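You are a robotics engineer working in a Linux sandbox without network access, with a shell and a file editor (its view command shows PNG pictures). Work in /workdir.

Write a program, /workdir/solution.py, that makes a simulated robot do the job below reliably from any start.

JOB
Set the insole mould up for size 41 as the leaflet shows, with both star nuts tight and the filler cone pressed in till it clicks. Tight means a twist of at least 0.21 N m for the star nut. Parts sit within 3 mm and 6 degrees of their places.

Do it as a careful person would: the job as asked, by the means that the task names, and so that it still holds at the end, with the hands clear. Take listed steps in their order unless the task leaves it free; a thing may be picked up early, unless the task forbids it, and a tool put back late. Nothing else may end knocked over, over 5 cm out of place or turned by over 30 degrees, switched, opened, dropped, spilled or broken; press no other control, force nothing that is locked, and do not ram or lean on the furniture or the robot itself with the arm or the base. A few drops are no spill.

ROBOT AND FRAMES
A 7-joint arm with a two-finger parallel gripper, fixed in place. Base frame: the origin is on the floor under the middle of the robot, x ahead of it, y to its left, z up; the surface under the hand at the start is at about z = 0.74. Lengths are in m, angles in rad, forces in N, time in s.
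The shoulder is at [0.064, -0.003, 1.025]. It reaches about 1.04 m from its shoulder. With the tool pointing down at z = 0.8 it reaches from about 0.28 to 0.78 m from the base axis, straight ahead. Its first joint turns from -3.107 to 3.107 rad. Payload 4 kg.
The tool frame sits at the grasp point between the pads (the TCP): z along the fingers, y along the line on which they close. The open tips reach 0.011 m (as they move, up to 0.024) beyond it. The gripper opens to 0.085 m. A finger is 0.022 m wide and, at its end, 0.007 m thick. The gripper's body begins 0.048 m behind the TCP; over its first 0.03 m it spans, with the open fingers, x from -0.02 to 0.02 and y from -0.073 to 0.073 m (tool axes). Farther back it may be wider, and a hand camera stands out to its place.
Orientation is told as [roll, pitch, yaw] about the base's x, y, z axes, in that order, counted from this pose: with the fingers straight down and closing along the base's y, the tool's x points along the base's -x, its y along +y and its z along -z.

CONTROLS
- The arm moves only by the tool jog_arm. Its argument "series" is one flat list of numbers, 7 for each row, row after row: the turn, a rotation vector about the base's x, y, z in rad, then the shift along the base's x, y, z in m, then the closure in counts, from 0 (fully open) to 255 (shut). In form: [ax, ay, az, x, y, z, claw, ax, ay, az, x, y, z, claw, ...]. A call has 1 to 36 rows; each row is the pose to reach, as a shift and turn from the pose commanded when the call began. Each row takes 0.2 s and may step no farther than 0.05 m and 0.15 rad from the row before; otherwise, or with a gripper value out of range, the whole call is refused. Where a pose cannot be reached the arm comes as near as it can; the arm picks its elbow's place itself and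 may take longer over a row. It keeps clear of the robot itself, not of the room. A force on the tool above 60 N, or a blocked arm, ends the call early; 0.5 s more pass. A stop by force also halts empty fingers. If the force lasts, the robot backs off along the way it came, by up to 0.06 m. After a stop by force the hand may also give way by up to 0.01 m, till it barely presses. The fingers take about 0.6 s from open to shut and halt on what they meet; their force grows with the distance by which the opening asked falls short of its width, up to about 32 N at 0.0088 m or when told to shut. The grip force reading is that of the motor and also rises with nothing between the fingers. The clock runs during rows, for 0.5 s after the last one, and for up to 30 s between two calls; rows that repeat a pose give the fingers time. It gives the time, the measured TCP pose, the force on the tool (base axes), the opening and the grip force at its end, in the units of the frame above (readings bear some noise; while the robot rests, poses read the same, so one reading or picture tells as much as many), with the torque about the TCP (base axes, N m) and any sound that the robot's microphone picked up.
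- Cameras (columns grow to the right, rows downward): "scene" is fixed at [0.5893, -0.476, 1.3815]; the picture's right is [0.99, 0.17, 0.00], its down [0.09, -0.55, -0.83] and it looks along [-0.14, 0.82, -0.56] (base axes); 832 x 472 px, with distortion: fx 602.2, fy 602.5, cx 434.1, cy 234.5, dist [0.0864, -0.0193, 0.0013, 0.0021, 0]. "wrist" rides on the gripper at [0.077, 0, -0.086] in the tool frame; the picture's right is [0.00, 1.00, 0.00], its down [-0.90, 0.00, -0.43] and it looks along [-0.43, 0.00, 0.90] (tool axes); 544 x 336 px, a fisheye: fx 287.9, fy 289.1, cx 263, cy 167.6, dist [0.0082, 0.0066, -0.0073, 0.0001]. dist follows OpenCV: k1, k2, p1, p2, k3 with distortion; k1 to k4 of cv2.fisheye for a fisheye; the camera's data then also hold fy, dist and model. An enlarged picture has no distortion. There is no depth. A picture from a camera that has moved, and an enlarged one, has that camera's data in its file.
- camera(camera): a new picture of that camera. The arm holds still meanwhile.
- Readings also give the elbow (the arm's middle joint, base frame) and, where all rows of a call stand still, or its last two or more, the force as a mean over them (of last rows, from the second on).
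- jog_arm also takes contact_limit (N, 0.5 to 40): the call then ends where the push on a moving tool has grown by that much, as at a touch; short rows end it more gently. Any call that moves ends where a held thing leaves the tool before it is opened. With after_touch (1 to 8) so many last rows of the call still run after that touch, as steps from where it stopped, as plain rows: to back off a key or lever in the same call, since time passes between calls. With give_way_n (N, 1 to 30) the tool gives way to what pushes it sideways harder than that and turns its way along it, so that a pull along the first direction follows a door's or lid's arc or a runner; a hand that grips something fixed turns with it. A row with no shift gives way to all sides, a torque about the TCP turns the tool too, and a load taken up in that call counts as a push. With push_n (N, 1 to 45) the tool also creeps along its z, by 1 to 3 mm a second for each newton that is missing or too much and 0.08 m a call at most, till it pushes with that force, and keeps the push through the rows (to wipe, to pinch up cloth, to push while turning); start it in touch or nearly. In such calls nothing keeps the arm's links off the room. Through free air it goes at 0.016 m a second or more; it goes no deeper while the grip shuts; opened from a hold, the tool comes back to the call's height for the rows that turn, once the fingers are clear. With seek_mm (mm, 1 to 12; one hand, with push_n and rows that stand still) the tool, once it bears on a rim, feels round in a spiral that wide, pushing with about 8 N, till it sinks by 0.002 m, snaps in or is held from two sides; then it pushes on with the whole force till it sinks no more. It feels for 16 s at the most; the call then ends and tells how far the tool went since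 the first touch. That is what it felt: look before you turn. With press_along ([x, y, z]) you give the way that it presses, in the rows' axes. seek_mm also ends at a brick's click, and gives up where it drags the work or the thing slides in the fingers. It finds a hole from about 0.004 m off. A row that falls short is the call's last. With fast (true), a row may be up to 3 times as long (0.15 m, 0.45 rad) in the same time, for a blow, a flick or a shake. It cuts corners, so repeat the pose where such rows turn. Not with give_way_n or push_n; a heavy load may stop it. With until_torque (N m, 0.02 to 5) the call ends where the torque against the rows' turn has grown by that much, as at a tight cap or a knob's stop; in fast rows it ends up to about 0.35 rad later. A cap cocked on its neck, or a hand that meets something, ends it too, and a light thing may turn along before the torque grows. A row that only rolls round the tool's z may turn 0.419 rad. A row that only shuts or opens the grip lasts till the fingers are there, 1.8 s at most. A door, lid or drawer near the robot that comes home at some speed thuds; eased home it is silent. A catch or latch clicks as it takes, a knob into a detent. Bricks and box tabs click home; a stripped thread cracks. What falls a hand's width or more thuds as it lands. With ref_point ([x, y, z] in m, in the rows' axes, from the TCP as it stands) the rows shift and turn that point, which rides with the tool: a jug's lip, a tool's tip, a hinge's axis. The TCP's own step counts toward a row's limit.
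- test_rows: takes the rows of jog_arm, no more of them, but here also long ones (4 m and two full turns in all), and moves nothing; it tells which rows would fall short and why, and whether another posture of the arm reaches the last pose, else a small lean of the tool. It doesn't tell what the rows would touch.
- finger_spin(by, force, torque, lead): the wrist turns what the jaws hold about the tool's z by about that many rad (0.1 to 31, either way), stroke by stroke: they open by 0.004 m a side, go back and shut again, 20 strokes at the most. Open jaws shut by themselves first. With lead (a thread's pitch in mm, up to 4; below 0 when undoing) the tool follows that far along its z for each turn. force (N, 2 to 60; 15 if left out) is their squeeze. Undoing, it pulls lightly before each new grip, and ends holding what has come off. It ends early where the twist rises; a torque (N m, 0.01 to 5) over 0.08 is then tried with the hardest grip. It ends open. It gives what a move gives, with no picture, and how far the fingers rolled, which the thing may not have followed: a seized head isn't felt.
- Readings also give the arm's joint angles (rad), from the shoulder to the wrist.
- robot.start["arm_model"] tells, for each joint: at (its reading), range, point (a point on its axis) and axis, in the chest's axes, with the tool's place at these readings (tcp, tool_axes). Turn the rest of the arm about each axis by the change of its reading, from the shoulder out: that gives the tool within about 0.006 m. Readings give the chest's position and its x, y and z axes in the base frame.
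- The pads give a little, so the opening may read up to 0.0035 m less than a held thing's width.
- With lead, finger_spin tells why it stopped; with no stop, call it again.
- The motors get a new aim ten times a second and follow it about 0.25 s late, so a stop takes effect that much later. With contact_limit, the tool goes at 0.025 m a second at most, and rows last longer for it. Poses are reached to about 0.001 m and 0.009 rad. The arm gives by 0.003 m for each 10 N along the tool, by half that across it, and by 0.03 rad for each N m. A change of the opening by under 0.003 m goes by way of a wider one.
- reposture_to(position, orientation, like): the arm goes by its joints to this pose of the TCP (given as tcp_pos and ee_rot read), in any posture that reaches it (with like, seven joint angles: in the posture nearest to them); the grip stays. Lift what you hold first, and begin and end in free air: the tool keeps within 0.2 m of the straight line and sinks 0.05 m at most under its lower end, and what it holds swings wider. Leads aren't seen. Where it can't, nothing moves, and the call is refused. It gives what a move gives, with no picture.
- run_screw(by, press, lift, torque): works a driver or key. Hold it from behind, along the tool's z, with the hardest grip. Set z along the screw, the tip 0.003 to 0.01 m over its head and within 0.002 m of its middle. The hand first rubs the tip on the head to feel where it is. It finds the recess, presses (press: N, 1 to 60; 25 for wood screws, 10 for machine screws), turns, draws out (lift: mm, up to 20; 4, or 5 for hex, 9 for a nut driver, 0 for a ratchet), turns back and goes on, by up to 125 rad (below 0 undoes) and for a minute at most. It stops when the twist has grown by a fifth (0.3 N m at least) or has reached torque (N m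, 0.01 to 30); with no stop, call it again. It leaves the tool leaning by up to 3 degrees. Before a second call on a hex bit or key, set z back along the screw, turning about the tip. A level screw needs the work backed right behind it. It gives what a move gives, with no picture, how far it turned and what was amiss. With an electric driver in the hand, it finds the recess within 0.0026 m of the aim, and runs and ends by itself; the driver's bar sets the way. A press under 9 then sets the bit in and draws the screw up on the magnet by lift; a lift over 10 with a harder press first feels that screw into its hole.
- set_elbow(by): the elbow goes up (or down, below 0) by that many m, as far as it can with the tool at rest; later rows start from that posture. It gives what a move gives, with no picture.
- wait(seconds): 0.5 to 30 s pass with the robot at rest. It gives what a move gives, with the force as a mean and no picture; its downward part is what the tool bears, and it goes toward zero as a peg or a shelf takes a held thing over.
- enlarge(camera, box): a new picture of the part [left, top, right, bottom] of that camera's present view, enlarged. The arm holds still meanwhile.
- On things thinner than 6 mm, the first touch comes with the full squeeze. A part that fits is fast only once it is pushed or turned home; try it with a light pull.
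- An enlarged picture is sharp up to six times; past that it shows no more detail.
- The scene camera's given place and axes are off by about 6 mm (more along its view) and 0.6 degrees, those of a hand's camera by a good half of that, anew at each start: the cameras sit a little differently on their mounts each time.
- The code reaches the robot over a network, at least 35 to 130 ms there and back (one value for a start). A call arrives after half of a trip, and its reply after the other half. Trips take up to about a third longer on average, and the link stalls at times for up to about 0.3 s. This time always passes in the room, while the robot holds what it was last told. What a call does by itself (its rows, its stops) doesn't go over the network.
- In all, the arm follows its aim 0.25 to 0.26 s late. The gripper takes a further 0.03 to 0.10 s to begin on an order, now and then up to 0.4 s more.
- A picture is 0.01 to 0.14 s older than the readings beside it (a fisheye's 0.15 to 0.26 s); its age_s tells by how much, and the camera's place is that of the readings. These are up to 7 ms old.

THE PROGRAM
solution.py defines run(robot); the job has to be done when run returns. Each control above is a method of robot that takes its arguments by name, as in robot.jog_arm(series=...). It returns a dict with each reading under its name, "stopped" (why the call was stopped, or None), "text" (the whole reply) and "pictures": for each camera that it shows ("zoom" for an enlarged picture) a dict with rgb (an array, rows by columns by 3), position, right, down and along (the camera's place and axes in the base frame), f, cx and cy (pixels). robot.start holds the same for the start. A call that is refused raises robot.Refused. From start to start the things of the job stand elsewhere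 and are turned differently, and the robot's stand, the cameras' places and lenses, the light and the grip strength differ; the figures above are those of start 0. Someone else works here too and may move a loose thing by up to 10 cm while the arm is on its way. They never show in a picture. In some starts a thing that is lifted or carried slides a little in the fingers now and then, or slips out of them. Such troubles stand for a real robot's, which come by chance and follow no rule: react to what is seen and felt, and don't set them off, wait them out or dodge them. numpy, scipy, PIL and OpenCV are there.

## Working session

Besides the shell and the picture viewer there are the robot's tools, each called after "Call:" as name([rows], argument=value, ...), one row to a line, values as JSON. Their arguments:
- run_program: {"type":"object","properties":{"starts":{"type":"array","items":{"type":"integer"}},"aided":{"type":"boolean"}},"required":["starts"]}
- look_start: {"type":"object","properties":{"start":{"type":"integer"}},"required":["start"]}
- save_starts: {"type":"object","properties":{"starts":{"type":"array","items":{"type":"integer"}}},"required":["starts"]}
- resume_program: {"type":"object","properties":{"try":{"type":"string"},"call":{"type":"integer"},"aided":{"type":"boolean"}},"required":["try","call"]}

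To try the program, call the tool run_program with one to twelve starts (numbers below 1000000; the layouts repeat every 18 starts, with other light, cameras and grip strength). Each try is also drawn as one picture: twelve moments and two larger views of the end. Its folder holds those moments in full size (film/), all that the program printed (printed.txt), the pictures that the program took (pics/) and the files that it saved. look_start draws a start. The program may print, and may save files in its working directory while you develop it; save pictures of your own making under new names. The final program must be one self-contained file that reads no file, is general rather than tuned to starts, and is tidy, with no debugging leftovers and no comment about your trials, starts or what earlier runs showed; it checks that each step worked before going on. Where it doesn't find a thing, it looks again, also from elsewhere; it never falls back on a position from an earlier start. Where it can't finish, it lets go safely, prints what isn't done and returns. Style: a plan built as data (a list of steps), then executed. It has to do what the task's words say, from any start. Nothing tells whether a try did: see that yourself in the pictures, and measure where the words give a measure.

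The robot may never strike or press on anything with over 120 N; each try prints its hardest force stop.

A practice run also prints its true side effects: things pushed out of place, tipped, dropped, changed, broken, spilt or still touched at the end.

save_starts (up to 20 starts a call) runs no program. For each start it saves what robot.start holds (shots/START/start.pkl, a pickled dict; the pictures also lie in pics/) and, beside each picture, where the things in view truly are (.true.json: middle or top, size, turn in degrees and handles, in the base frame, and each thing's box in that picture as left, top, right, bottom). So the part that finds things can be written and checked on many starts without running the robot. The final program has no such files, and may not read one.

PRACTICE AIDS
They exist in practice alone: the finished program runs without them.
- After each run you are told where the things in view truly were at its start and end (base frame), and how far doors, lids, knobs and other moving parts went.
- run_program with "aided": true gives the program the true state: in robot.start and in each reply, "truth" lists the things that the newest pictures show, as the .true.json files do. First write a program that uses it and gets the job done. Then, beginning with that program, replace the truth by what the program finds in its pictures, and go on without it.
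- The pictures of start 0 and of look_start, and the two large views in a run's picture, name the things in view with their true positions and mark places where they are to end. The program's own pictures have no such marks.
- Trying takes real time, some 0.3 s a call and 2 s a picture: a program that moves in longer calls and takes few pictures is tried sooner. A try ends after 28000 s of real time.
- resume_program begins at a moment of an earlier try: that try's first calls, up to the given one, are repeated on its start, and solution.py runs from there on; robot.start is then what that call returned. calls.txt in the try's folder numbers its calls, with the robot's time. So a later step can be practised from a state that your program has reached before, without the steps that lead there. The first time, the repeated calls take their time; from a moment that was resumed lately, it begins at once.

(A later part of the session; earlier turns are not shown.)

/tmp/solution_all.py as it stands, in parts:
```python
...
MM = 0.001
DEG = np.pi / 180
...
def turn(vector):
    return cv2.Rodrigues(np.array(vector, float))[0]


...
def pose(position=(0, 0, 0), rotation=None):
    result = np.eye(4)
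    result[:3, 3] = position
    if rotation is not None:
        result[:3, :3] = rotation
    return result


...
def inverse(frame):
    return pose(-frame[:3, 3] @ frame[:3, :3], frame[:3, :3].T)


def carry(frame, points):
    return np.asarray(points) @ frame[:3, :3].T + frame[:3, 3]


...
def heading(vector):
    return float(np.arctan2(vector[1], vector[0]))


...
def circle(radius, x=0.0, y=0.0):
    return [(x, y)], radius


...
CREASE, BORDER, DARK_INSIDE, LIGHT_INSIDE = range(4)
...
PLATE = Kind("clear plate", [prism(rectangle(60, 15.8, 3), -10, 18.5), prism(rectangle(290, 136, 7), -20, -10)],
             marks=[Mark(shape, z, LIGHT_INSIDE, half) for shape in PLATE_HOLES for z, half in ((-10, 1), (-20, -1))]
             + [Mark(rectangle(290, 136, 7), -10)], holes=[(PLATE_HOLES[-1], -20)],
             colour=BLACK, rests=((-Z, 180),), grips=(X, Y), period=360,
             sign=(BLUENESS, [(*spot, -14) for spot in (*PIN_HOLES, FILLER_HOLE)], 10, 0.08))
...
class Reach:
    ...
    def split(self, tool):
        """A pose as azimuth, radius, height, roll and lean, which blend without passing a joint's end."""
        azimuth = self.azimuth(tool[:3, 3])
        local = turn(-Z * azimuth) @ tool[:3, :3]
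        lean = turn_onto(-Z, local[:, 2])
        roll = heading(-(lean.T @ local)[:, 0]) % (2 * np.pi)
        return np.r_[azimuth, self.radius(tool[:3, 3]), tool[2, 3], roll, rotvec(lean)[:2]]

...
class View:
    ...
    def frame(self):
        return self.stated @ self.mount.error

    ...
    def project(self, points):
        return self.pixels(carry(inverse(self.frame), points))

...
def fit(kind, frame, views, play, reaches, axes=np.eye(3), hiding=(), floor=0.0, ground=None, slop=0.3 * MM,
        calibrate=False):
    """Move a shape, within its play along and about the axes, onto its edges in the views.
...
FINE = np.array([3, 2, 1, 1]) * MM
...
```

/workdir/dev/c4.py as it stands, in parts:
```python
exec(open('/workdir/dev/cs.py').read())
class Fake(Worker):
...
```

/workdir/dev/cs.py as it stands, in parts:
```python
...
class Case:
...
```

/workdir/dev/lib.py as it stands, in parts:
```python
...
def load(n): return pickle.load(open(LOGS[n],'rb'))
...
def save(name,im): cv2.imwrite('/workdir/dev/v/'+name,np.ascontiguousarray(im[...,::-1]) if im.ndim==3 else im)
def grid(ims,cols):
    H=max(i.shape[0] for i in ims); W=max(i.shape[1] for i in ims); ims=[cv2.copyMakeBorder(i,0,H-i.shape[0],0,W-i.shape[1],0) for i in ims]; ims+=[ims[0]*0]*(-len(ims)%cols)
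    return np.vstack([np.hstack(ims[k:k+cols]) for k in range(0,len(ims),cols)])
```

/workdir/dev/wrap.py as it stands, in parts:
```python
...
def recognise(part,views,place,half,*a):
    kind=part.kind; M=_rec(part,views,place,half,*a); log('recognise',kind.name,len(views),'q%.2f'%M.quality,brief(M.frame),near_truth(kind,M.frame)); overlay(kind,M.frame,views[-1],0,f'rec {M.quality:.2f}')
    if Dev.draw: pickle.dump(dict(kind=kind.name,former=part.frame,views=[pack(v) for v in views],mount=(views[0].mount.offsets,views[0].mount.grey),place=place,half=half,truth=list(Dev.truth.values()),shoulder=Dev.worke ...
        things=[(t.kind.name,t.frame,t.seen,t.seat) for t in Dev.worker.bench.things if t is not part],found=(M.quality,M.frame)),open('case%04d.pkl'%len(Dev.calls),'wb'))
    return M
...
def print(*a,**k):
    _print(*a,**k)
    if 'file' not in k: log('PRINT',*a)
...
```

```bash
cd /workdir; cat src/40_camera.py; cat dev/r1.py; cat dev/s1.py
```

```text
# ---------------------------------------------------------------- pictures

def camera_frame(picture):
    u, _, vt = np.linalg.svd(np.c_[picture["right"], picture["down"], picture["along"]])
    return pose(picture["position"], u @ vt)


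class Mount:
    """How the camera truly sits, relative to where it is said to sit, and how it renders grey."""

    def __init__(self):
        self.offsets = np.zeros(6)
        self.grey = np.zeros(3, np.float32)

    @property
    def error(self):
        return pose(self.offsets[:3], turn(self.offsets[3:]))

    def balance(self, views):
        """Take the colour cast and the exposure from the green bench top."""
        tones = np.vstack([view.raw_tones[::3, ::3].reshape(-1, 3) for view in views])
        tones = tones[(tones[:, 0] + tones[:, 1] < -0.2) & (tones[:, 0] < 0)]
        if len(tones) < 500:
            raise Setback("the bench is not in sight")
        bench = np.median(tones, axis=0)
        bench = np.median(tones[np.linalg.norm(tones[:, :2] - bench[:2], axis=1) < 0.08], axis=0)
        self.grey = np.float32(bench - (*BENCH_CAST, 0))


class View:
    """A picture with its camera's geometry."""

    def __init__(self, picture, mount, tool=None, opening=FULL_OPENING):
        self.rgb = np.asarray(picture["rgb"])
        self.stated = camera_frame(picture)
        self.mount, self.tool, self.opening = mount, tool, opening
        self.focal = np.array([picture["f"], picture.get("fy", picture["f"])])
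        self.centre = np.array([picture["cx"], picture["cy"]])
        self.model = picture.get("model")
        self.dist = np.array(picture.get("dist", np.zeros(5)), float)
        self.size = np.array(self.rgb.shape[1::-1])

    @property
    def frame(self):
        return self.stated @ self.mount.error

    @property
    def eye(self):
        return self.frame[:3, 3]

    def pixels(self, local):
        """Pixels of points given in the camera's own frame."""
        xy, z, k = local[..., :2], local[..., 2:], self.dist
        if self.model == "fisheye":
            radius = np.linalg.norm(xy, axis=-1, keepdims=True) + 1e-12
            angle = np.minimum(np.arctan2(radius, z), 1.4)
            xy = xy / radius * angle * (1 + np.polyval(np.r_[k[3::-1], 0], angle ** 2))
        else:
            xy = np.clip(xy / np.maximum(z, 1e-3), -2.5, 2.5)
            if self.model:
                square = np.minimum((xy ** 2).sum(-1, keepdims=True), 2)
                xy = xy * (1 + k[0] * square + k[1] * square ** 2)
        return self.centre + self.focal * xy

    def project(self, points):
        return self.pixels(carry(inverse(self.frame), points))

    def rays(self, pixels):
        goal = (np.asarray(pixels, float) - self.centre) / self.focal
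        guess = goal.copy()
        for _ in range(6):
            if self.model == "fisheye":
                angle = np.linalg.norm(guess, axis=-1, keepdims=True)
                local = np.concatenate([unit(guess) * np.sin(angle), np.cos(angle)], -1)
            else:
                local = np.concatenate([guess, np.ones_like(guess[..., :1])], -1)
            guess = guess + goal - (self.pixels(local) - self.centre) / self.focal
        return unit(local) @ self.frame[:3, :3].T

    def on_level(self, pixels, z):
        rays = self.rays(pixels)
        return self.eye + rays * (z - self.eye[2]) / np.minimum(rays[..., 2:], -1e-3)

    def scale(self, point):
        """Pixels for each metre at that point."""
        return self.focal[0] / length(point - self.eye)

    def inside(self, pixels, border=0):
        return ((pixels >= border) & (pixels <= self.size - 1 - border)).all(-1)

    def sample(self, image, pixels):
        pixels = np.asarray(pixels, np.float32)
        grid = pixels if pixels.ndim == 3 else pixels.reshape(-1, 1, 2)
        values = cv2.remap(image, grid, None, cv2.INTER_LINEAR)
        return values.reshape(pixels.shape[:-1] + image.shape[2:])

    @cached_property
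    def raw_tones(self):
        """Redness, blueness and brightness on a log scale, so that shade leaves the first two alone."""
        red, green, blue = np.log(cv2.GaussianBlur(np.float32(self.rgb), (0, 0), 0.6) + 10).transpose(2, 0, 1)
        return np.dstack([red - green, blue - green, (red + green + blue) / 3])

    def tones(self, blur=0.0):
        tones = self.raw_tones - self.mount.grey
        return cv2.GaussianBlur(tones, (0, 0), blur) if blur > 0.4 else tones

    def cover(self, clouds, margin):
        """A mask of what lies behind each of these convex clouds of points."""
        mask = np.zeros(self.rgb.shape[:2], np.uint8)
        for cloud in clouds:
            cloud = cloud[(cloud - self.eye) @ self.frame[:3, 2] > 5 * MM]
            if len(cloud) > 2:
                hull = cv2.convexHull(np.int32(np.round(self.project(cloud))))
                cv2.fillConvexPoly(mask, hull, 1)
                cv2.polylines(mask, [hull], True, 1, 1 + int(2 * margin * self.focal[0]))
        return mask

    def open_area(self, things=(), margin=0.02):
        """A mask of the pixels that neither the fingers nor these things hide."""
        fingers = [carry(self.tool, points) for points, _ in finger_pieces(round(self.opening / MM))]
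        return np.float32(1 - self.cover(fingers + [thing.skin for thing in things], margin))


class HandCamera:
    def __init__(self, robot, arm):
        self.robot, self.arm, self.mount = robot, arm, Mount()
        self.lens = View(robot.start["pictures"]["wrist"], self.mount)
        self.offset = inverse(arm.tool) @ self.lens.stated

    def view(self, picture):
        view = View(picture, self.mount, self.arm.tool, self.arm.width)
        view.stated = self.arm.tool @ self.offset
        return view

    def whole(self):
        return self.view(self.robot.camera(camera="wrist")["pictures"]["wrist"])

    def close_up(self, point, radius):
        """An enlarged picture of what lies within that radius of a point."""
        self.lens.stated = self.arm.tool @ self.offset
        half = max(round(radius * self.lens.scale(point)), 46)
        if 2 * half >= self.lens.size.min():
            return self.whole()
        middle = np.clip(np.round(self.lens.project(point)), half, self.lens.size - half)
        box = [int(side) for side in (*(middle - half), *(middle + half))]
        return self.view(self.robot.enlarge(camera="wrist", box=box)["pictures"]["zoom"])


class Chart:
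    """Views laid flat on one level of the room."""

    def __init__(self, views, centre, half, cell, hiding=(), margin=0.02):
        self.cell, self.middle = cell, round(half / cell)
        steps = np.arange(-self.middle, self.middle + 1) * cell
        self.points = centre + np.stack(np.broadcast_arrays(steps[:, None], steps[None], 0.0), -1)
        self.layers = []
        for view in views:
            pixels = view.project(self.points)
            steep = ramp(unit(view.eye - self.points)[..., 2], 0.4, 0.9) ** 2
            weight = view.sample(view.open_area(hiding, margin), pixels) * view.inside(pixels, 1) * steep
            self.layers.append((view.sample(view.tones(0.4 * cell * view.scale(centre)), pixels), np.float32(weight)))

    @cached_property
    def weight(self):
        return sum(weight for _, weight in self.layers)

    @cached_property
    def work_top(self):
        """How much each cell looks like the bench, a board or the mould."""
        tests = BENCH_GREEN, WOOD, PALE
        return np.maximum(self.share(lambda tones: np.maximum.reduce([test(tones) for test in tests])), 0)

    def share(self, colour):
        """How much each cell is of that colour: from -1 to 1, and 0 where nothing was seen."""
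        return np.float32(sum((2 * colour(tones) - 1) * weight for tones, weight in self.layers) / (self.weight + 0.02))

    def sweep(self, maps, offsets, weights, half):
        """The weighted sum of each map at its offset, for every cell within half of the middle."""
        span = round(half / self.cell)
        total = np.zeros((2 * span + 1,) * 2, np.float32)
        margin = self.middle - span
        corners = np.clip(np.int32(np.round(offsets[:, :2] / self.cell)) + margin, 0, 2 * margin)
        for image, (i, j), weight in zip(maps, corners, np.float32(weights)):
            total += weight * image[i:i + len(total), j:j + len(total)]
        return total

    def peaks(self, scores, apart):
        """Score, place and index of each of a sweep's summits, the highest first."""
        highest = ndimage.maximum_filter(scores, 1 + 2 * round(apart / self.cell))
        summits = np.argwhere((scores > 0) & (scores >= highest))
        found = [(float(scores[i, j]), self.place(scores, (i, j)), (i, j)) for i, j in summits]
        return sorted(found, key=lambda peak: -peak[0])

    def place(self, scores, index):
        i, j = np.array(index) + self.middle - len(scores) // 2
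        return self.points[i, j]


exec(open('/workdir/dev/lib.py').read())
class Run:
    """Rebuild the views of a run from its saved pictures."""
    def __init__(s,d):
        s.d=d; s.n=int(d.split('start')[1]); S=s.S=pickle.load(open(f'/workdir/shots/{s.n}/start.pkl','rb'))
        tool=pose(S['tcp_pos'],Rotation.from_euler('xyz',S['ee_rot']).as_matrix()@HAND_DOWN)
        s.offset=inverse(tool)@camera_frame(S['pictures']['wrist']); s.m=Mount(); s.reach=Reach(S)
        s.files=[f for f in sorted(glob.glob(d+'/pics/*.png')) if '000_' not in f]
        s.meta=[json.load(open(f[:-3]+'json')) for f in s.files]
        s.tools=[camera_frame(m)@inverse(s.offset) for m in s.meta]
        s.V=[s.view(k) for k in range(5)]; s.m.balance(s.V)
        s.leaf=find_fixture(LEAFLET,s.V,[]); s.mould=find_fixture(MOULD,s.V,[s.leaf])
        k=5
        while k<11 and 'zoom' in s.files[k]: k+=1
        s.mould.frame,_=fit(MOULD,s.mould.frame,[s.view(j) for j in range(5,k)],RESTING,np.r_[12*MM,8*MM,COARSE,MM],calibrate=True)
    def view(s,k,opening=FULL_OPENING):
        return View({**s.meta[k],'rgb':np.ascontiguousarray(cv2.imread(s.files[k])[...,::-1])},s.m,s.tools[k],opening)
    def index(s,name): return next(k for k,f in enumerate(s.files) if name in f.split('/')[-1])
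    def seated(s,*seats): return [Thing(t.kind,s.mould.frame@t.home,True,t.home) for t in seats]
    def after_plate(s):
        out=[]
        for k,T in enumerate(s.tools):
            p=carry(inverse(s.mould.frame),T[:3,3])
            if 'wrist' in s.files[k] and length(p[:2])<.03 and .09<p[2]<.12: out.append((k,p))
        return [(k,p) for k,p in out if s.n==113 and '297' in s.files[k]]+out[-1:]
if __name__=='__main__':
  import multiprocessing as mp
  def job(d):
    r=Run(d); o=d[-12:]
    for k,p in r.after_plate():
        v=r.view(k,22*MM); H=r.mould.frame@LID.home; hid=[t for t in r.seated(*CORES,*PINS) if length(t.position-v.eye)<length(H[:3,3]-v.eye)]
        G,s=fit(PLATE,H,[v],RESTING,FINE,floor=BENCH_Z+CAVITY_FLOOR*MM,hiding=hid)
        o+=f" | {r.files[k][-13:-10]} z{p[2]*1e3:.0f} s{s:.2f} d{carry(inverse(H),G[:3,3])[:2]*1e3} a{turn_between(G,H)/DEG:.1f}"
    return o
  cv2.setNumThreads(1)
  with mp.Pool(2) as P:
    for o in P.imap(job,sorted(glob.glob('/workdir/runs/03[012]_start*'))): print(o,flush=True)
exec(open('/workdir/dev/lib.py').read())
d=sys.argv[1]; a,b=int(sys.argv[2]),int(sys.argv[3]); size=int(sys.argv[4]) if len(sys.argv)>4 else 150
num=lambda f:int(f.split('/')[-1].split('_')[0])
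fs=[f for f in sorted(glob.glob(d+'/pics/*.png'),key=num) if a<=num(f)<=b]
ims=[]
for f in fs:
    im=cv2.imread(f); s=size/max(im.shape[:2]); im=cv2.resize(im,None,fx=s,fy=s,interpolation=cv2.INTER_AREA)
    cv2.putText(im,str(num(f)),(2,14),0,.5,(255,255,255),2); ims.append(im[...,::-1])
save('s1.png',grid(ims,1500//size))
```

```bash
cd /workdir; cat > dev/u4.py <<'EOF'
import glob,re,sys,numpy as np
num=lambda s:np.array(re.findall(r'-?\d+\.?\d*',s),float)
R=[]
for f in sorted(glob.glob(sys.argv[1]+'/trace.txt')):
    t=open(f).read(); a=t.find('insert clear plate')
    if a<0: continue
    b=t.find('sits clear plate',a); seg=t[a:b]
    m=re.search(r'fit measure_grip clear plate s([\d.]+) d \[(.*?)\] \[.*?\] err\[(.*?)\] y(-?\d+)',seg); c=re.findall(r'fit confirm clear plate s([\d.]+) d \[.*?\] \[.*?\] err\[(.*?)\] y(-?\d+)',t[:a])
    l=re.findall(r'recognise clear plate (\d) q([\d.]+) \(.*?\) err\[(.*?)\] y(-?\d+)',t[:a])
    h=re.search(r'fit hover mould s([\d.]+) d \[(.*?)\] \[.*?\] err\[(.*?)\] y(-?\d+)',seg)
    s=re.search(r'fit sits clear plate s([\d.]+) d \[(.*?)\]',t[b:])
    if not m or not c or not s or 'left the fingers' in seg: continue
    loc=lambda e,y:np.r_[np.array([[np.cos(y),np.sin(y)],[-np.sin(y),np.cos(y)]])@e[:2],e[2]]
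    y=np.radians(float(m[4])); e=loc(num(m[3]),y); ec=loc(num(c[-1][1]),np.radians(float(c[-1][2]))); el=loc(num(l[-1][2]),np.radians(float(l[-1][3])))
    eh=loc(num(h[3]),y) if h else np.zeros(3)
    low=[round(float(x)*1e3) for x in re.findall(r'-> lower (-?[\d.]+)',seg)]
    R.append((*el,*ec,*e,*eh))
    print(f[5:-10],'n%s loc %5.1f %5.1f %5.1f | conf %5.1f %5.1f %5.1f | grip %5.1f %5.1f %5.1f | mould %5.1f %5.1f %5.1f'%(l[-1][0],*el,*ec,*e,*eh),'dx%.1f'%num(m[2])[0],low)
R=np.array(R); print('rms',np.sqrt((R**2).mean(0)).round(2)); print('mean',R.mean(0).round(2))
EOF
python3 dev/u4.py 'runs/0[234]*'; sed -n 486,536p runs/042_start0/trace.txt | cut -c1-200
```

```text
020_start54 n3 loc   0.4   0.7  -2.1 | conf   0.4  -0.4  -2.1 | grip   0.8  -0.2   8.0 | mould  -0.4  -0.9 -27.0 dx-0.3 [24, 0]
020_start57 n3 loc   0.5   0.8  -1.9 | conf  -0.1   0.2  -1.9 | grip  -0.7  -0.5  -2.3 | mould   1.1   0.4 -27.0 dx-0.4 [26, 3, -2]
020_start58 n3 loc   0.7   0.2  -2.3 | conf  -1.2   0.0  -2.3 | grip  -2.4   0.2  -2.6 | mould   0.4   0.1 -27.0 dx-0.7 [-1]
020_start59 n3 loc   0.2  -0.2  -1.8 | conf  -0.1  -0.6  -1.8 | grip  -1.5   0.4  -1.2 | mould   0.7   0.1 -27.0 dx-1.6 [8, 0]
020_start61 n3 loc   0.1  -0.7  -2.0 | conf   1.8  -0.4  -2.0 | grip   2.9   0.5  -2.0 | mould   0.0   0.0 -27.0 dx-0.5 [28, 28, 28, 28, 28, 29, 30, -1]
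020_start62 n3 loc  -0.0   0.1  -2.2 | conf  -1.2   1.3  -2.2 | grip  -2.8   0.2  -2.4 | mould  -0.1   0.5 -27.0 dx-1.4 [23, 23, 23, 23, 22, 30, 30, -1]
020_start64 n3 loc   0.6  -0.7  -2.1 | conf  -0.8  -0.0  -2.1 | grip  -1.3  -0.3  -2.6 | mould  -0.1   0.1 -27.0 dx-0.6 [22, 18, 13, 13, 13, 0]
020_start65 n3 loc  -0.1   0.5  -0.8 | conf   0.3   0.9  -0.8 | grip   1.2  -0.4  -0.6 | mould  -0.1   0.4 -27.0 dx0.7 [-1]
020_start67 n3 loc   0.1  -0.6  -1.1 | conf  -0.1  -0.1  -1.1 | grip   1.2   0.5  -0.8 | mould   0.0  -0.4 -27.0 dx1.1 [-1]
020_start68 n3 loc   0.2   0.1  -2.7 | conf  -1.4   0.1  -2.7 | grip  -2.2   0.6  -2.2 | mould   0.1  -0.4 -27.0 dx-0.9 [27, 10, -2]
020_start69 n3 loc   0.3   0.4  -1.6 | conf  -0.5   0.5  -1.6 | grip  -1.9   1.0  -1.0 | mould  -0.1   0.6 -27.0 dx-1.6 [2, 2, 0]
020_start71 n3 loc   0.9  -0.6  -2.1 | conf   1.7  -0.5  -2.1 | grip   1.9  -0.4  -2.1 | mould  -0.2  -0.2 -27.0 dx-0.6 [22, 23, 22, -1]
021_start73 n3 loc   0.4   1.1  -0.9 | conf  -0.6  -0.1  -0.9 | grip   0.3  -0.3  -0.4 | mould   0.4  -0.3 -27.0 dx-0.4 [-1]
021_start88 n3 loc   0.5   0.7  -2.4 | conf  -2.1   0.6  -2.4 | grip  -1.9   0.0  -2.4 | mould   0.6   0.2 -27.0 dx-0.3 [28, 28, 27, 27, 27, 23, 23, 23, 22, 22, -2]
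022_start73 n3 loc   0.3   0.8  -1.3 | conf   0.1  -0.1  -1.3 | grip   0.4  -0.6   2.3 | mould   0.4  -0.5 -27.0 dx-0.3 [-1]
022_start74 n3 loc   0.3   0.4  -1.2 | conf   0.4  -0.6  -1.2 | grip   1.9  -0.7  -0.8 | mould  -0.3  -0.4 -27.0 dx-1.4 [-1]
022_start77 n3 loc   0.1  -0.3  -1.2 | conf   0.5  -0.9  -1.2 | grip   2.0   0.3  -0.2 | mould   0.1   0.7 -27.0 dx1.5 [0]
022_start80 n3 loc   0.1   0.4  -1.7 | conf   1.9   0.2  -1.7 | grip   2.2  -0.3  -1.7 | mould  -0.6  -0.3 -27.0 dx-0.3 [25, 22, -2]
031_start40 n3 loc   0.3   0.2  -1.6 | conf   1.3  -0.6  -1.6 | grip   1.9  -0.6  -1.5 | mould  -0.1  -0.8 -27.0 dx-0.7 [8, -2]
031_start41 n3 loc   0.3  -0.1  -2.4 | conf  -0.9  -0.7  -2.4 | grip  -0.3   0.0  -2.4 | mould   0.6   0.3 -27.0 dx1.6 [16, 14, -1]
031_start43 n3 loc   0.8  -0.7  -3.3 | conf   2.9  -0.5  -3.3 | grip   3.9   0.2  -3.6 | mould  -1.7  -0.1 -27.0 dx-0.3 [29, 29, 29, 28, 27, 18, -1]
031_start44 n3 loc   0.1   0.1  -2.2 | conf  -1.4   1.1  -2.2 | grip  -2.7   0.1  -2.9 | mould   0.7   0.1 -27.0 dx-0.8 [2, 0]
031_start47 n3 loc   0.0   0.6  -0.6 | conf   0.4   0.9  -0.6 | grip   1.5  -0.4  -0.3 | mould  -0.6   0.5 -27.0 dx0.6 [0]
041_start10 n3 loc   1.0  -0.4  -2.2 | conf   2.2  -0.5  -2.2 | grip   2.7   0.4  -1.8 | mould  -0.6  -0.3 -27.0 dx-0.5 [23, 23, 23, 23, 22, 22, 22, 22, 22, 22, -2]
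041_start15 n3 loc   0.1   0.3  -1.0 | conf   0.0   0.4  -1.0 | grip   0.3   0.3  -1.4 | mould   0.1   0.1 -27.0 dx0.2 [-1]
041_start3 n3 loc   0.5   0.4  -1.4 | conf   1.2  -0.3  -1.4 | grip   2.4   0.1  -1.0 | mould  -0.6   0.0 -27.0 dx-1.5 [24, 24, 24, 23, -1]
041_start8 n3 loc   0.1   0.4  -2.4 | conf   1.4   0.3  -2.4 | grip   2.4  -0.2  -2.3 | mould  -0.4  -0.3 -27.0 dx-0.5 [23, 23, 23, 23, 23, 23, 23, 23, 22, 22, 0]
042_start0 n3 loc   0.6   0.9  -2.3 | conf  -0.6   0.8  -2.3 | grip  -1.9   0.6  -1.8 | mould   0.3   0.3 -27.0 dx-1.1 [26, 25, 22, 22, 13, -1]
042_start1 n3 loc   0.1   0.8  -1.0 | conf  -0.4  -0.2  -1.0 | grip  -0.5  -0.6  -0.5 | mould   0.1   0.0 -27.0 dx-0.8 [-1]
042_start11 n3 loc  -0.4   0.6  -1.2 | conf  -0.5   0.6  -1.2 | grip  -0.3   0.3  -1.1 | mould   0.4   0.6 -27.0 dx0.7 [-1]
042_start13 n3 loc  -0.1  -0.6  -2.3 | conf  -0.7   0.2  -2.3 | grip   0.1   0.2  -2.1 | mould   0.1  -0.1 -27.0 dx1.0 [-2]
042_start4 n3 loc   0.5  -0.0  -1.2 | conf   0.6  -0.7  -1.2 | grip   1.2  -0.7  -0.5 | mould   0.3  -0.7 -27.0 dx-1.4 [12, 3, -1]
042_start6 n3 loc   0.3   0.6  -0.9 | conf   0.1   0.4  -0.9 | grip   1.0   0.1  -1.1 | mould  -0.1  -0.3 -27.0 dx-1.4 [-1]
rms [ 0.42  0.55  1.85  1.15  0.57  1.85  1.84  0.43  2.28  0.52  0.41 27.  ]
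mean [ 2.90e-01  1.90e-01 -1.74e+00  1.40e-01  4.00e-02 -1.74e+00  3.50e-01
 -1.00e-02 -1.19e+00  2.00e-02 -3.00e-02 -2.70e+01]
 635 #389  pick clear plate(163.8 686.1 780.7 y45.2 t0.5) Move(c0.34 w16 lean>0 goal(425.6 403.1 789.0 y-71.8 t0.0))
 642 #392   confirm clear plate(163.8 686.1 780.7 y45.2 t0.5)
 642 #393    fit confirm clear plate s0.65 d [-0.8 -0.8  0. ] [-0.  0. -0.] err[-1.   0.2 -2.3] y45 t0
 642 #393    -> confirm True
 650 #399   settle 4 [ 0.4 -0.7  0.4] [-0.7  3.6 -2.3] w28.5
 652 #401   -> pick True
 652 #401  insert clear plate
 658 #402   mould_is_in_place
 658 #403    fit mould_is_in_place mould s0.99 d [ 0.6 -0.7  0. ] [ 0.  0. -0.] err[  0.2  -0.6 -27. ] y-72 t0
 658 #403    -> mould_is_in_place True
 658 #403   hover (425.6 403.1 789.0 y-71.8 t0.0) 0.0300 mould(425.6 403.1 740.0 y-71.8 t0.0)
 661 #406    fit measure_grip clear plate s0.40 d [-1.1 -0.2 -0. ] [-0.   0.   0.1] err[ 0.   2.  -1.8] y-72 t0
 661 #406    GRIP [-1.1 -0.2 -0. ] [-0.   0.   0.1] err[ 0.   2.  -1.8] y-72 t0
 661 #406    fit hover mould s0.85 d [ 0.8 -0.3  0. ] [-0. -0. -0.] err[  0.4  -0.2 -27. ] y-72 t0
 666 #410    settle 4 [ 0.8 -0.1  0.1] [ 5.4 -0.3  6.5] w15.8
 666 #410    -> hover (426.4 402.8 789.0 y-71.8 t0.0)
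 666 #410   press (426.4 402.8 789.0 y-71.8 t0.0) 0.0300
 666 #410    lower (426.4 402.8 789.0 y-71.8 t0.0) 3
 670 #411     * jog_arm {'contact_limit': 3} stopped in row 15: the force on the tool changed by as much as was asked; the commanded po  [426.7 403.  834.4] F [-0.6, -0.2, -4.1] w15.8
 670 #411     -> lower 0.0260
 670 #411    lower (426.4 402.8 789.0 y-71.8 t0.0) 3
 671 #412     * jog_arm {'contact_limit': 3} stopped in row 4: the force on the tool changed by as much as was asked; the commanded pos  [426.8 402.6 833.5] F [-0.6, 0.0, -3.0] w15.8
 671 #412     -> lower 0.0251
 671 #412    lower (426.4 402.8 789.0 y-71.8 t0.0) 5
 673 #413     * jog_arm {'contact_limit': 5} stopped in row 5: the force on the tool changed by as much as was asked; the commanded pos  [426.1 403.1 830.9] F [-0.4, 0.7, -2.9] w15.8
 673 #413     -> lower 0.0225
 673 #413    lower (426.4 402.8 789.0 y-71.8 t0.0) 8
 674 #414     * jog_arm {'contact_limit': 8} stopped in row 6: the force on the tool changed by as much as was asked; the commanded pos  [426.1 402.9 830. ] F [-0.6, 2.8, -2.7] w15.8
 674 #414     -> lower 0.0216
 674 #414    lower (426.4 402.8 789.0 y-71.8 t0.0) 10
 678 #415     * jog_arm {'contact_limit': 10} stopped in row 13: the force on the tool changed by as much as was asked; the commanded po  [425.9 404.1 821.4] F [-1.2, 2.9, -5.5] w15.8
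 678 #415     -> lower 0.0130
 678 #415    -> press 0.0130
 679 #416   mould_is_in_place
 679 #417    fit mould_is_in_place mould s0.96 d [ 0.7 -0.8 -0. ] [ 0.  0. -0.] err[  0.3  -0.7 -27. ] y-72 t0
 679 #417    -> mould_is_in_place True
 679 #417   hover (425.6 403.1 789.0 y-71.8 t0.0) 0.0300 mould(425.6 403.1 740.0 y-71.8 t0.0)
 682 #420    fit measure_grip clear plate s0.24 d [-0.8 -0.1  0. ] [-0.   0.  -0.2] err[-0.9  2.7 -2.7] y-71 t6
 682 #420    GRIP [ 0.5 -0.2 -1.2] [-0.3  6.1  0.3] err[-0.3  1.4 -1.5] y-71 t6
 682 #420    fit hover mould s0.98 d [ 0.3  0.1 -0. ] [ 0.  0. -0.] err[ -0.1   0.2 -27. ] y-72 t0
 687 #424    settle 4 [ 0.5  0.5 -0.7] [3.9 7.5 2.1] w15.8
 687 #424    -> hover (425.9 403.2 789.0 y-71.8 t0.0)
 687 #424   press (425.9 403.2 789.0 y-71.8 t0.0) 0.0300
 687 #424    lower (425.9 403.2 789.0 y-71.8 t0.0) 3
 695 #425     * jog_arm {'contact_limit': 3} stopped in row 35: the force on the tool changed by as much as was asked; the commanded po  [426.2 401.4 806.1] F [-0.1, -0.8, -4.2] w15.8
 695 #425     -> lower -0.0009
 695 #425    -> press -0.0009
 695 #425   -> insert (425.9 403.7 789.0 y-71.8 t0.0)
 695 #425  let_go
 698 #428  sits clear plate(425.9 403.7 789.0 y-71.8 t0.0) .
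 698 #428   fit sits clear plate s0.59 d [ 0.5 -1.3 -0. ] [-0.   0.  -0.4] err[ 0.4 -0.7 -0. ] y-71 t0
```

```bash
cd /workdir; ls runs/*/case00[45]*.pkl | wc -l; ls runs/*/case*.pkl | cut -d/ -f2 | uniq -c | tail -40; cat dev/lib.py | head -60; ls dev; grep -l "case" dev/*.py
```

```text
187
     63 022_start72
     87 022_start73
     54 022_start74
    243 022_start75
    255 022_start77
     73 022_start78
    172 022_start80
    408 022_start84
    289 022_start87
    477 022_start88
    345 025_start78
     61 026_start78
     25 027_start80
     47 028_start84
     16 029_start88
     45 031_start40
     26 031_start41
     28 031_start43
     21 031_start44
     55 031_start46
     52 031_start47
     39 031_start50
     24 031_start52
     35 041_start10
     35 041_start15
     31 041_start3
     33 041_start8
import glob,pickle,json,sys,time
DEBUG=0
src=''.join(open(f).read() for f in sorted(glob.glob('/workdir/src/*.py')))
exec(compile(src,'solution_all','exec'))
open('/tmp/solution_all.py','w').write(src)
np.set_printoptions(precision=2,suppress=True,linewidth=200)
LOGS={int(f.split('start')[1].split('/')[0]):f for f in sorted(glob.glob('/workdir/runs/01[23]_start*/log.pkl'))}
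def load(n): return pickle.load(open(LOGS[n],'rb'))
def truth(n):
    T={}
    for k in (n,n%18,n%18+18):
        for f in glob.glob(f'/workdir/shots/{k}/pics/*.true.json'):
            for t in json.load(open(f))['things']: T.setdefault((t['name'],tuple(t['centre'][:2])),t)
    return list(T.values())
def tframe(t): return flat_pose(*t['centre'],t['yaw']*DEG)
def ortho(v,frame,z,hx,hy,res):
    gx,gy=np.meshgrid(np.arange(-hx,hx+res/2,res),np.arange(hy,-hy-res/2,-res)); P=carry(frame,np.stack([gx,gy,gx*0],-1)); P[...,2]=z
    return v.sample(v.rgb,v.project(P))
def save(name,im): cv2.imwrite('/workdir/dev/v/'+name,np.ascontiguousarray(im[...,::-1]) if im.ndim==3 else im)
def grid(ims,cols):
    H=max(i.shape[0] for i in ims); W=max(i.shape[1] for i in ims); ims=[cv2.copyMakeBorder(i,0,H-i.shape[0],0,W-i.shape[1],0) for i in ims]; ims+=[ims[0]*0]*(-len(ims)%cols)
    return np.vstack([np.hstack(ims[k:k+cols]) for k in range(0,len(ims),cols)])
an.sh
b1.py
b2.py
b3.py
b4.py
b5.py
base.py
build.sh
c1.py
c2.py
c3.py
c4.py
c5.py
c6.py
clean_031.py
clean_033.py
clean_037.py
cs.py
e1.py
e2.py
e3.py
e4.py
e5.py
e6.py
e7.py
e8.py
ed.py
g1.py
geo.py
he16.npy
lib.py
m0.py
m1.py
m2.py
m3.py
m4.py
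mont.py
p1.py
p2.py
p3.py
q1.py
q2.py
r1.py
r2.py
r3.py
rp.py
s1.py
s2.py
s3.py
s4.py
s5.py
t1.py
t2.py
t3.py
t4.py
t5.py
t6.py
t7.py
tab.py
tab2.py
tr.sh
u1.py
u2.py
u3.py
u4.py
upset.py
v
v1.py
v2.py
v3.py
v4.py
v5.py
v6.py
w1.py
w2.py
w3.py
w4.py
w5.py
w6.py
w7.py
w8.py
w9.py
wrap.py
dev/c2.py
dev/c3.py
dev/c4.py
dev/c5.py
dev/c6.py
dev/cs.py
dev/wrap.py
```

```bash
cd /workdir; cat dev/cs.py; grep -h "recognise clear plate 3" runs/0[34]1_*/trace.txt | head; python3 - <<'EOF'
import json,glob
for t in json.load(open(glob.glob('/workdir/start0/pics/000_scene.true.json')[0] if glob.glob('/workdir/start0/pics/000_scene.true.json') else '/workdir/shots/0/pics/000_scene.true.json'))['things']:
    if 'plate' in t['name'] or 'pin' in t['name']: print(t)
EOF
```

```text
exec(open('/workdir/dev/t1.py').read().split("if __name__")[0])
KINDS={k.name:k for k in (*FIXTURES,HEEL,ARCH,PLUG,SPARE_PLUG,BALL,TOE,PIN,PLATE,NUT,CONE)}
WORD={'size plug 41':'gold','size plug 43':'grey','clear plate':'plate'}
def unpack(d,m):
    v=View.__new__(View); v.__dict__.update({k:x for k,x in d.items() if k!='jpg'}); v.rgb=np.ascontiguousarray(cv2.imdecode(d['jpg'],1)[...,::-1]); v.mount=m; return v
class Case:
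    def __init__(s,f):
        s.f=f; d=s.d=pickle.load(open(f,'rb')); m=Mount(); m.offsets,m.grey=d['mount']; s.m=m; s.kind=KINDS[d['kind']]
        s.b=Bench(d['shoulder']); s.b.edge=np.array([(-1,-1),(2,-1),(2,2),(-1,2.)]); s.b.things=[Thing(KINDS[n],fr,seen,seat) for n,fr,seen,seat in d['things']]
        s.part=Thing(s.kind,d['former']); s.place,s.half=d['place'],d['half']; s.q,s.frame=d['found']; s.n=len(d['views'])
        s.truths=[t for t in d['truth'] if WORD.get(s.kind.name,s.kind.name) in t['name']]
        s.twins=s.b.all(s.kind); s.name=f.split('runs/')[1].replace('_start','/').replace('/case','/').replace('.pkl','')
        s.truths=[t for t in s.truths if all(length(w.position-t['centre'])>.008 for w in s.twins)]
    @cached_property
    def views(s): return [unpack(v,s.m) for v in s.d['views']]
    def err(s,frame): return min([length(frame[:3,3]-t['centre']) for t in s.truths],default=1)
    def inside(s): return [t for t in s.truths if np.abs(np.array(t['centre'])-s.place)[:2].max()<s.half]
    def run(s): return recognise(s.part,s.views,s.place,s.half,s.b)
def cases(pat='022*',word=''):
    for f in sorted(glob.glob(f'/workdir/runs/{pat}/case*.pkl')):
        c=Case(f)
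        if word in c.kind.name: yield c
 115 #62    recognise clear plate 3 q0.75 (145.0 684.4 781.4 y55.8 t0.3) err[ 0.   0.4 -1.6] y56 t0
  91 #52    recognise clear plate 3 q0.73 (149.3 676.1 780.6 y42.1 t0.3) err[ 0.3  0.1 -2.4] y42 t0
 109 #60    recognise clear plate 3 q0.60 (149.1 730.0 765.7 y125.5 t0.5) err[ 0.1  1.  -3.3] y126 t0
  97 #52    recognise clear plate 3 q0.78 (199.0 575.2 780.8 y44.7 t0.1) err[-0.   0.2 -2.2] y45 t0
 105 #57    recognise clear plate 3 q0.64 (145.5 726.7 766.8 y119.3 t0.4) err[ 0.5  0.7 -2.2] y119 t0
 771 #420    recognise clear plate 3 q0.69 (371.4 571.1 796.5 y-117.8 t13.6) err[-0.6  0.1 -1.5] y-118 t13
 396 #184    recognise clear plate 3 q0.75 (181.6 604.5 782.4 y43.2 t0.3) err[-0.4  0.5 -0.6] y43 t0
  93 #53    recognise clear plate 3 q0.77 (188.1 664.7 781.8 y44.8 t0.3) err[ 0.1 -0.3 -1.2] y45 t0
 449 #270    recognise clear plate 3 q0.66 (263.2 598.8 796.0 y115.1 t11.2) err[ 0.2  0.8 -2. ] y115 t11
 104 #57    recognise clear plate 3 q0.77 (182.8 667.5 781.8 y49.5 t0.3) err[-0.2  0.5 -1.2] y49 t0
{'name': 'guide pin', 'centre': [0.674, 0.306, 0.767], 'size': [0.01, 0.01, 0.045], 'yaw': 135.0, 'tilt': 0, 'foot_top_z': [0.745, 0.79], 'box': [563, 274, 572, 293]}
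{'name': 'guide pin', 'centre': [0.745, 0.235, 0.767], 'size': [0.01, 0.01, 0.045], 'yaw': 135.0, 'tilt': 0, 'foot_top_z': [0.745, 0.79], 'box': [612, 308, 623, 330]}
{'name': 'clear mould plate', 'centre': [0.164, 0.685, 0.783], 'size': [0.29, 0.136, 0.04], 'yaw': 45.0, 'tilt': 0, 'foot_top_z': [0.763, 0.803], 'box': [256, 127, 400, 188]}
```

```bash
cd /workdir; cat > dev/u5.py <<'EOF'
exec(open('/workdir/dev/cs.py').read())
import copy
fs=[]
for t in glob.glob('/workdir/runs/0[234][01]_start*/trace.txt')+glob.glob('/workdir/runs/022_start*/trace.txt'):
    for m in re.finditer(r'#(\d+)\s+recognise clear plate 3 q0.[678].*t0\n',open(t).read()):
        f=t.replace('trace.txt','case%04d.pkl'%int(m[1]))
        if glob.glob(f): fs.append(f); break
print(len(fs))
class Part:
    def __init__(s,sel): s.sel=sel
    def edges(s,frame,eye):
        P,A,R=PLATE.edges(frame,eye); L=carry(inverse(frame),P)/MM; k=s.sel(L,R); return P[k],A[k],R[k]
knob=lambda L:(abs(L[:,0])<32)&(abs(L[:,1])<9)
sels={'all':lambda L,R:np.ones(len(L),bool),'knobtop':lambda L,R:knob(L)&(L[:,2]>18),'knobfoot':lambda L,R:knob(L)&(L[:,2]<-9),
 'rim':lambda L,R:~knob(L)&(R==CREASE),'holetop':lambda L,R:(R==LIGHT_INSIDE)&(L[:,2]>-11),'holebot':lambda L,R:(R==LIGHT_INSIDE)&(L[:,2]<-11)}
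out={k:[] for k in sels}
for f in fs:
    c=Case(f); t=c.truths[0]; T=pose(t['centre'],turn(Z*heading(c.frame[:,0])))
    for k,s in sels.items():
        G,sup=fit(Part(s),T,c.views,np.array([4*MM,4*MM,4*MM,0,0,DEG]),FINE)
        out[k].append((*(carry(inverse(T),G[:3,3])/MM),sup))
for k,v in out.items(): v=np.array(v); print(k,v.mean(0),v.std(0))
EOF
python3 dev/u5.py
```

```text
21
all [ 0.25  0.18 -1.73  0.81] [0.29 0.4  0.62 0.06]
knobtop [ 0.17  0.23 -2.57  0.9 ] [0.32 0.39 1.07 0.06]
knobfoot [-0.07  0.13  2.68  0.8 ] [0.34 0.63 1.55 0.28]
rim [ 0.17  0.26 -2.11  0.87] [1.01 0.39 0.71 0.04]
holetop [ 0.29 -0.04 -2.41  0.8 ] [0.52 0.45 0.62 0.16]
holebot [0.09 0.12 0.15 0.83] [0.38 0.35 0.59 0.16]
```

```bash
cd /workdir; cat > dev/u6.py <<'EOF'
exec(open('/workdir/dev/u5.py').read().split('class Part')[0])
ims=[]
for f in (fs[0],fs[5]):
    c=Case(f); t=c.truths[0]; T=pose(t['centre'],turn(Z*heading(c.frame[:,0])))
    for v in c.views:
        p=v.project(T[:3,3]); S=5; r=48
        x0,y0=int(p[0])-r,int(p[1])-r
        im=cv2.resize(v.rgb[y0:y0+2*r,x0:x0+2*r],None,fx=S,fy=S,interpolation=cv2.INTER_CUBIC); im=np.uint8(255*(im/255.)**.6)
        P,A,R=PLATE.edges(T,v.eye)
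        for q in (v.project(P)-(x0,y0)+.5)*S: cv2.circle(im,(int(q[0]),int(q[1])),1,(255,255,0),-1)
        ims.append(im)
save('u6.png',grid(ims,3)); print(v.rgb.shape)
EOF
python3 dev/u6.py
```

```text
21
(336, 544, 3)
```

View /workdir/dev/v/u6.png

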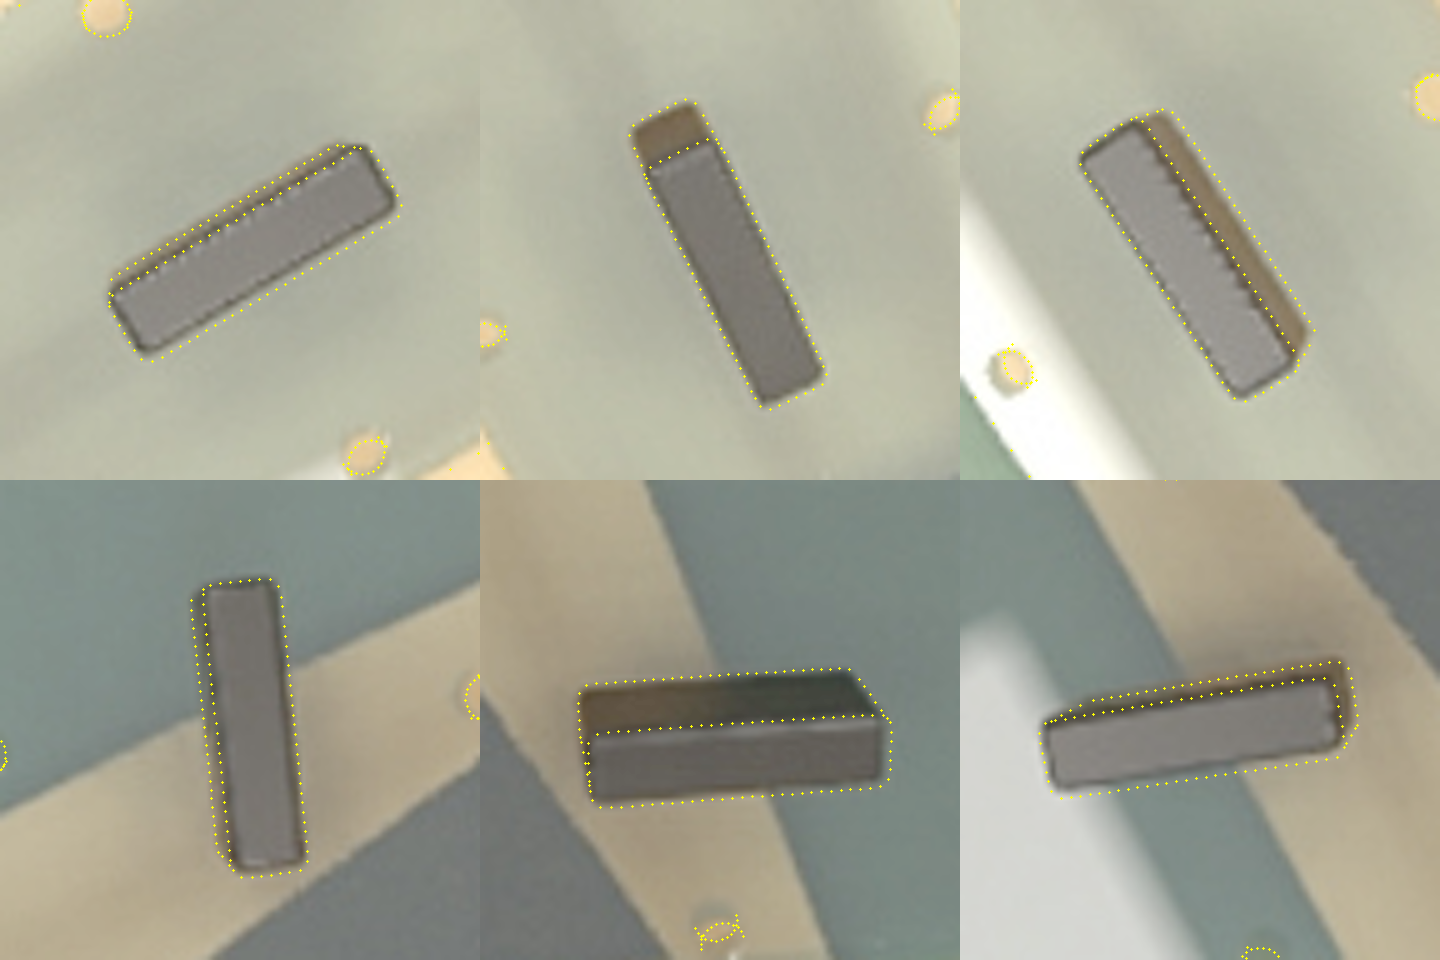

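```bash
cd /workdir; ls runs/041_start3/pics | sed -n '1,8p;60,64p'; grep -n "confirm clear\|measure_grip clear" runs/041_start3/trace.txt | cut -c1-120; grep -n "camera\|enlarge" runs/041_start3/calls.txt | sed -n '1,5p;60,64p' | cut -c1-120; ls shots | tr '\n' ' '; cat runs/041_start3/pics/$(ls runs/041_start3/pics | grep json | sed -n 30p) | head -c 600
```

```text
000_scene.json
000_scene.png
000_wrist.json
000_wrist.png
005_wrist.json
005_wrist.png
007_wrist.json
007_wrist.png
087_wrist.png
099_wrist.json
099_wrist.png
104_zoom.json
104_zoom.png
64: 102 #55   confirm clear plate(171.1 769.6 781.6 y42.6 t0.4)
65: 102 #56    fit confirm clear plate s0.62 d [ 1.  0. -0.] [ 0.  -0.  -0.1] err[ 1.1  0.6 -1.4] y43 t0
74: 130 #69    fit measure_grip clear plate s0.56 d [-1.5 -0.  -0. ] [-0.  -0.   0.1] err[-1.8  1.6 -1. ] y137 t0
4:4 5.9 s camera
6:6 8.2 s camera
8:8 10.3 s camera
10:10 12.5 s camera
12:12 14.8 s camera
237:237 667.7 s enlarge
245:245 682.2 s enlarge
252:252 693.8 s enlarge
254:254 698.9 s enlarge
256:256 703.6 s enlarge
0 1 10 100 101 102 103 104 105 106 107 108 109 11 110 111 112 113 114 115 116 117 118 119 12 120 121 122 123 124 125 126 127 128 129 13 130 131 132 133 134 135 136 137 138 139 14 140 141 15 159 16 17 18 19 2 20 21 22 23 24 25 26 27 28 29 3 30 31 32 33 34 35 36 37 4 40 41 43 44 46 47 5 50 52 6 7 8 9 {"position": [0.5154, 0.4658, 0.9145], "right": [-0.6897, -0.724, -0.0021], "down": [-0.5531, 0.525, 0.6468], "along": [-0.4673, 0.4473, -0.7626], "f": 287.9, "cx": 263.0, "cy": 167.6, "fy": 289.1, "dist": [0.0082, 0.0066, -0.0073, 0.0001], "model": "fisheye", "age_s": 0.178}
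```

```bash
cd /workdir; python3 dev/u4.py 'runs/0[234]*' | python3 -c "
import sys,re,numpy as np
R=[]
for l in sys.stdin:
    if 'conf' not in l: continue
    p=l.split('|'); f=lambda s:[float(x) for x in re.findall(r'-?\d+\.\d+',s)]
    lo,c,g,m=f(p[0]),f(p[1]),f(p[2]),f(p[3]); dx=m[3]
    R.append((lo[0],lo[2],c[0],g[0],g[2],dx))
R=np.array(R); R=R[abs(R[:,4]-R[:,1])<1.5]
d=R[:,3]-R[:,2]
for r in R[np.argsort(R[:,1])]: print(r)
"
```

```text
[ 0.8 -3.3  2.9  3.9 -3.6 -0.3]
[ 0.2 -2.7 -1.4 -2.2 -2.2 -0.9]
[ 0.3 -2.4 -0.9 -0.3 -2.4  1.6]
[ 0.5 -2.4 -2.1 -1.9 -2.4 -0.3]
[ 0.1 -2.4  1.4  2.4 -2.3 -0.5]
[ 0.6 -2.3 -0.6 -1.9 -1.8 -1.1]
[ 0.7 -2.3 -1.2 -2.4 -2.6 -0.7]
[-0.1 -2.3 -0.7  0.1 -2.1  1. ]
[ 0.1 -2.2 -1.4 -2.7 -2.9 -0.8]
[ 1.  -2.2  2.2  2.7 -1.8 -0.5]
[-0.  -2.2 -1.2 -2.8 -2.4 -1.4]
[ 0.6 -2.1 -0.8 -1.3 -2.6 -0.6]
[ 0.9 -2.1  1.7  1.9 -2.1 -0.6]
[ 0.1 -2.   1.8  2.9 -2.  -0.5]
[ 0.5 -1.9 -0.1 -0.7 -2.3 -0.4]
[ 0.2 -1.8 -0.1 -1.5 -1.2 -1.6]
[ 0.1 -1.7  1.9  2.2 -1.7 -0.3]
[ 0.3 -1.6 -0.5 -1.9 -1.  -1.6]
[ 0.3 -1.6  1.3  1.9 -1.5 -0.7]
[ 0.5 -1.4  1.2  2.4 -1.  -1.5]
[ 0.3 -1.2  0.4  1.9 -0.8 -1.4]
[-0.4 -1.2 -0.5 -0.3 -1.1  0.7]
[ 0.5 -1.2  0.6  1.2 -0.5 -1.4]
[ 0.1 -1.2  0.5  2.  -0.2  1.5]
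[ 0.1 -1.1 -0.1  1.2 -0.8  1.1]
[ 0.1 -1.   0.   0.3 -1.4  0.2]
[ 0.1 -1.  -0.4 -0.5 -0.5 -0.8]
[ 0.4 -0.9 -0.6  0.3 -0.4 -0.4]
[ 0.3 -0.9  0.1  1.  -1.1 -1.4]
[-0.1 -0.8  0.3  1.2 -0.6  0.7]
[ 0.  -0.6  0.4  1.5 -0.3  0.6]
```

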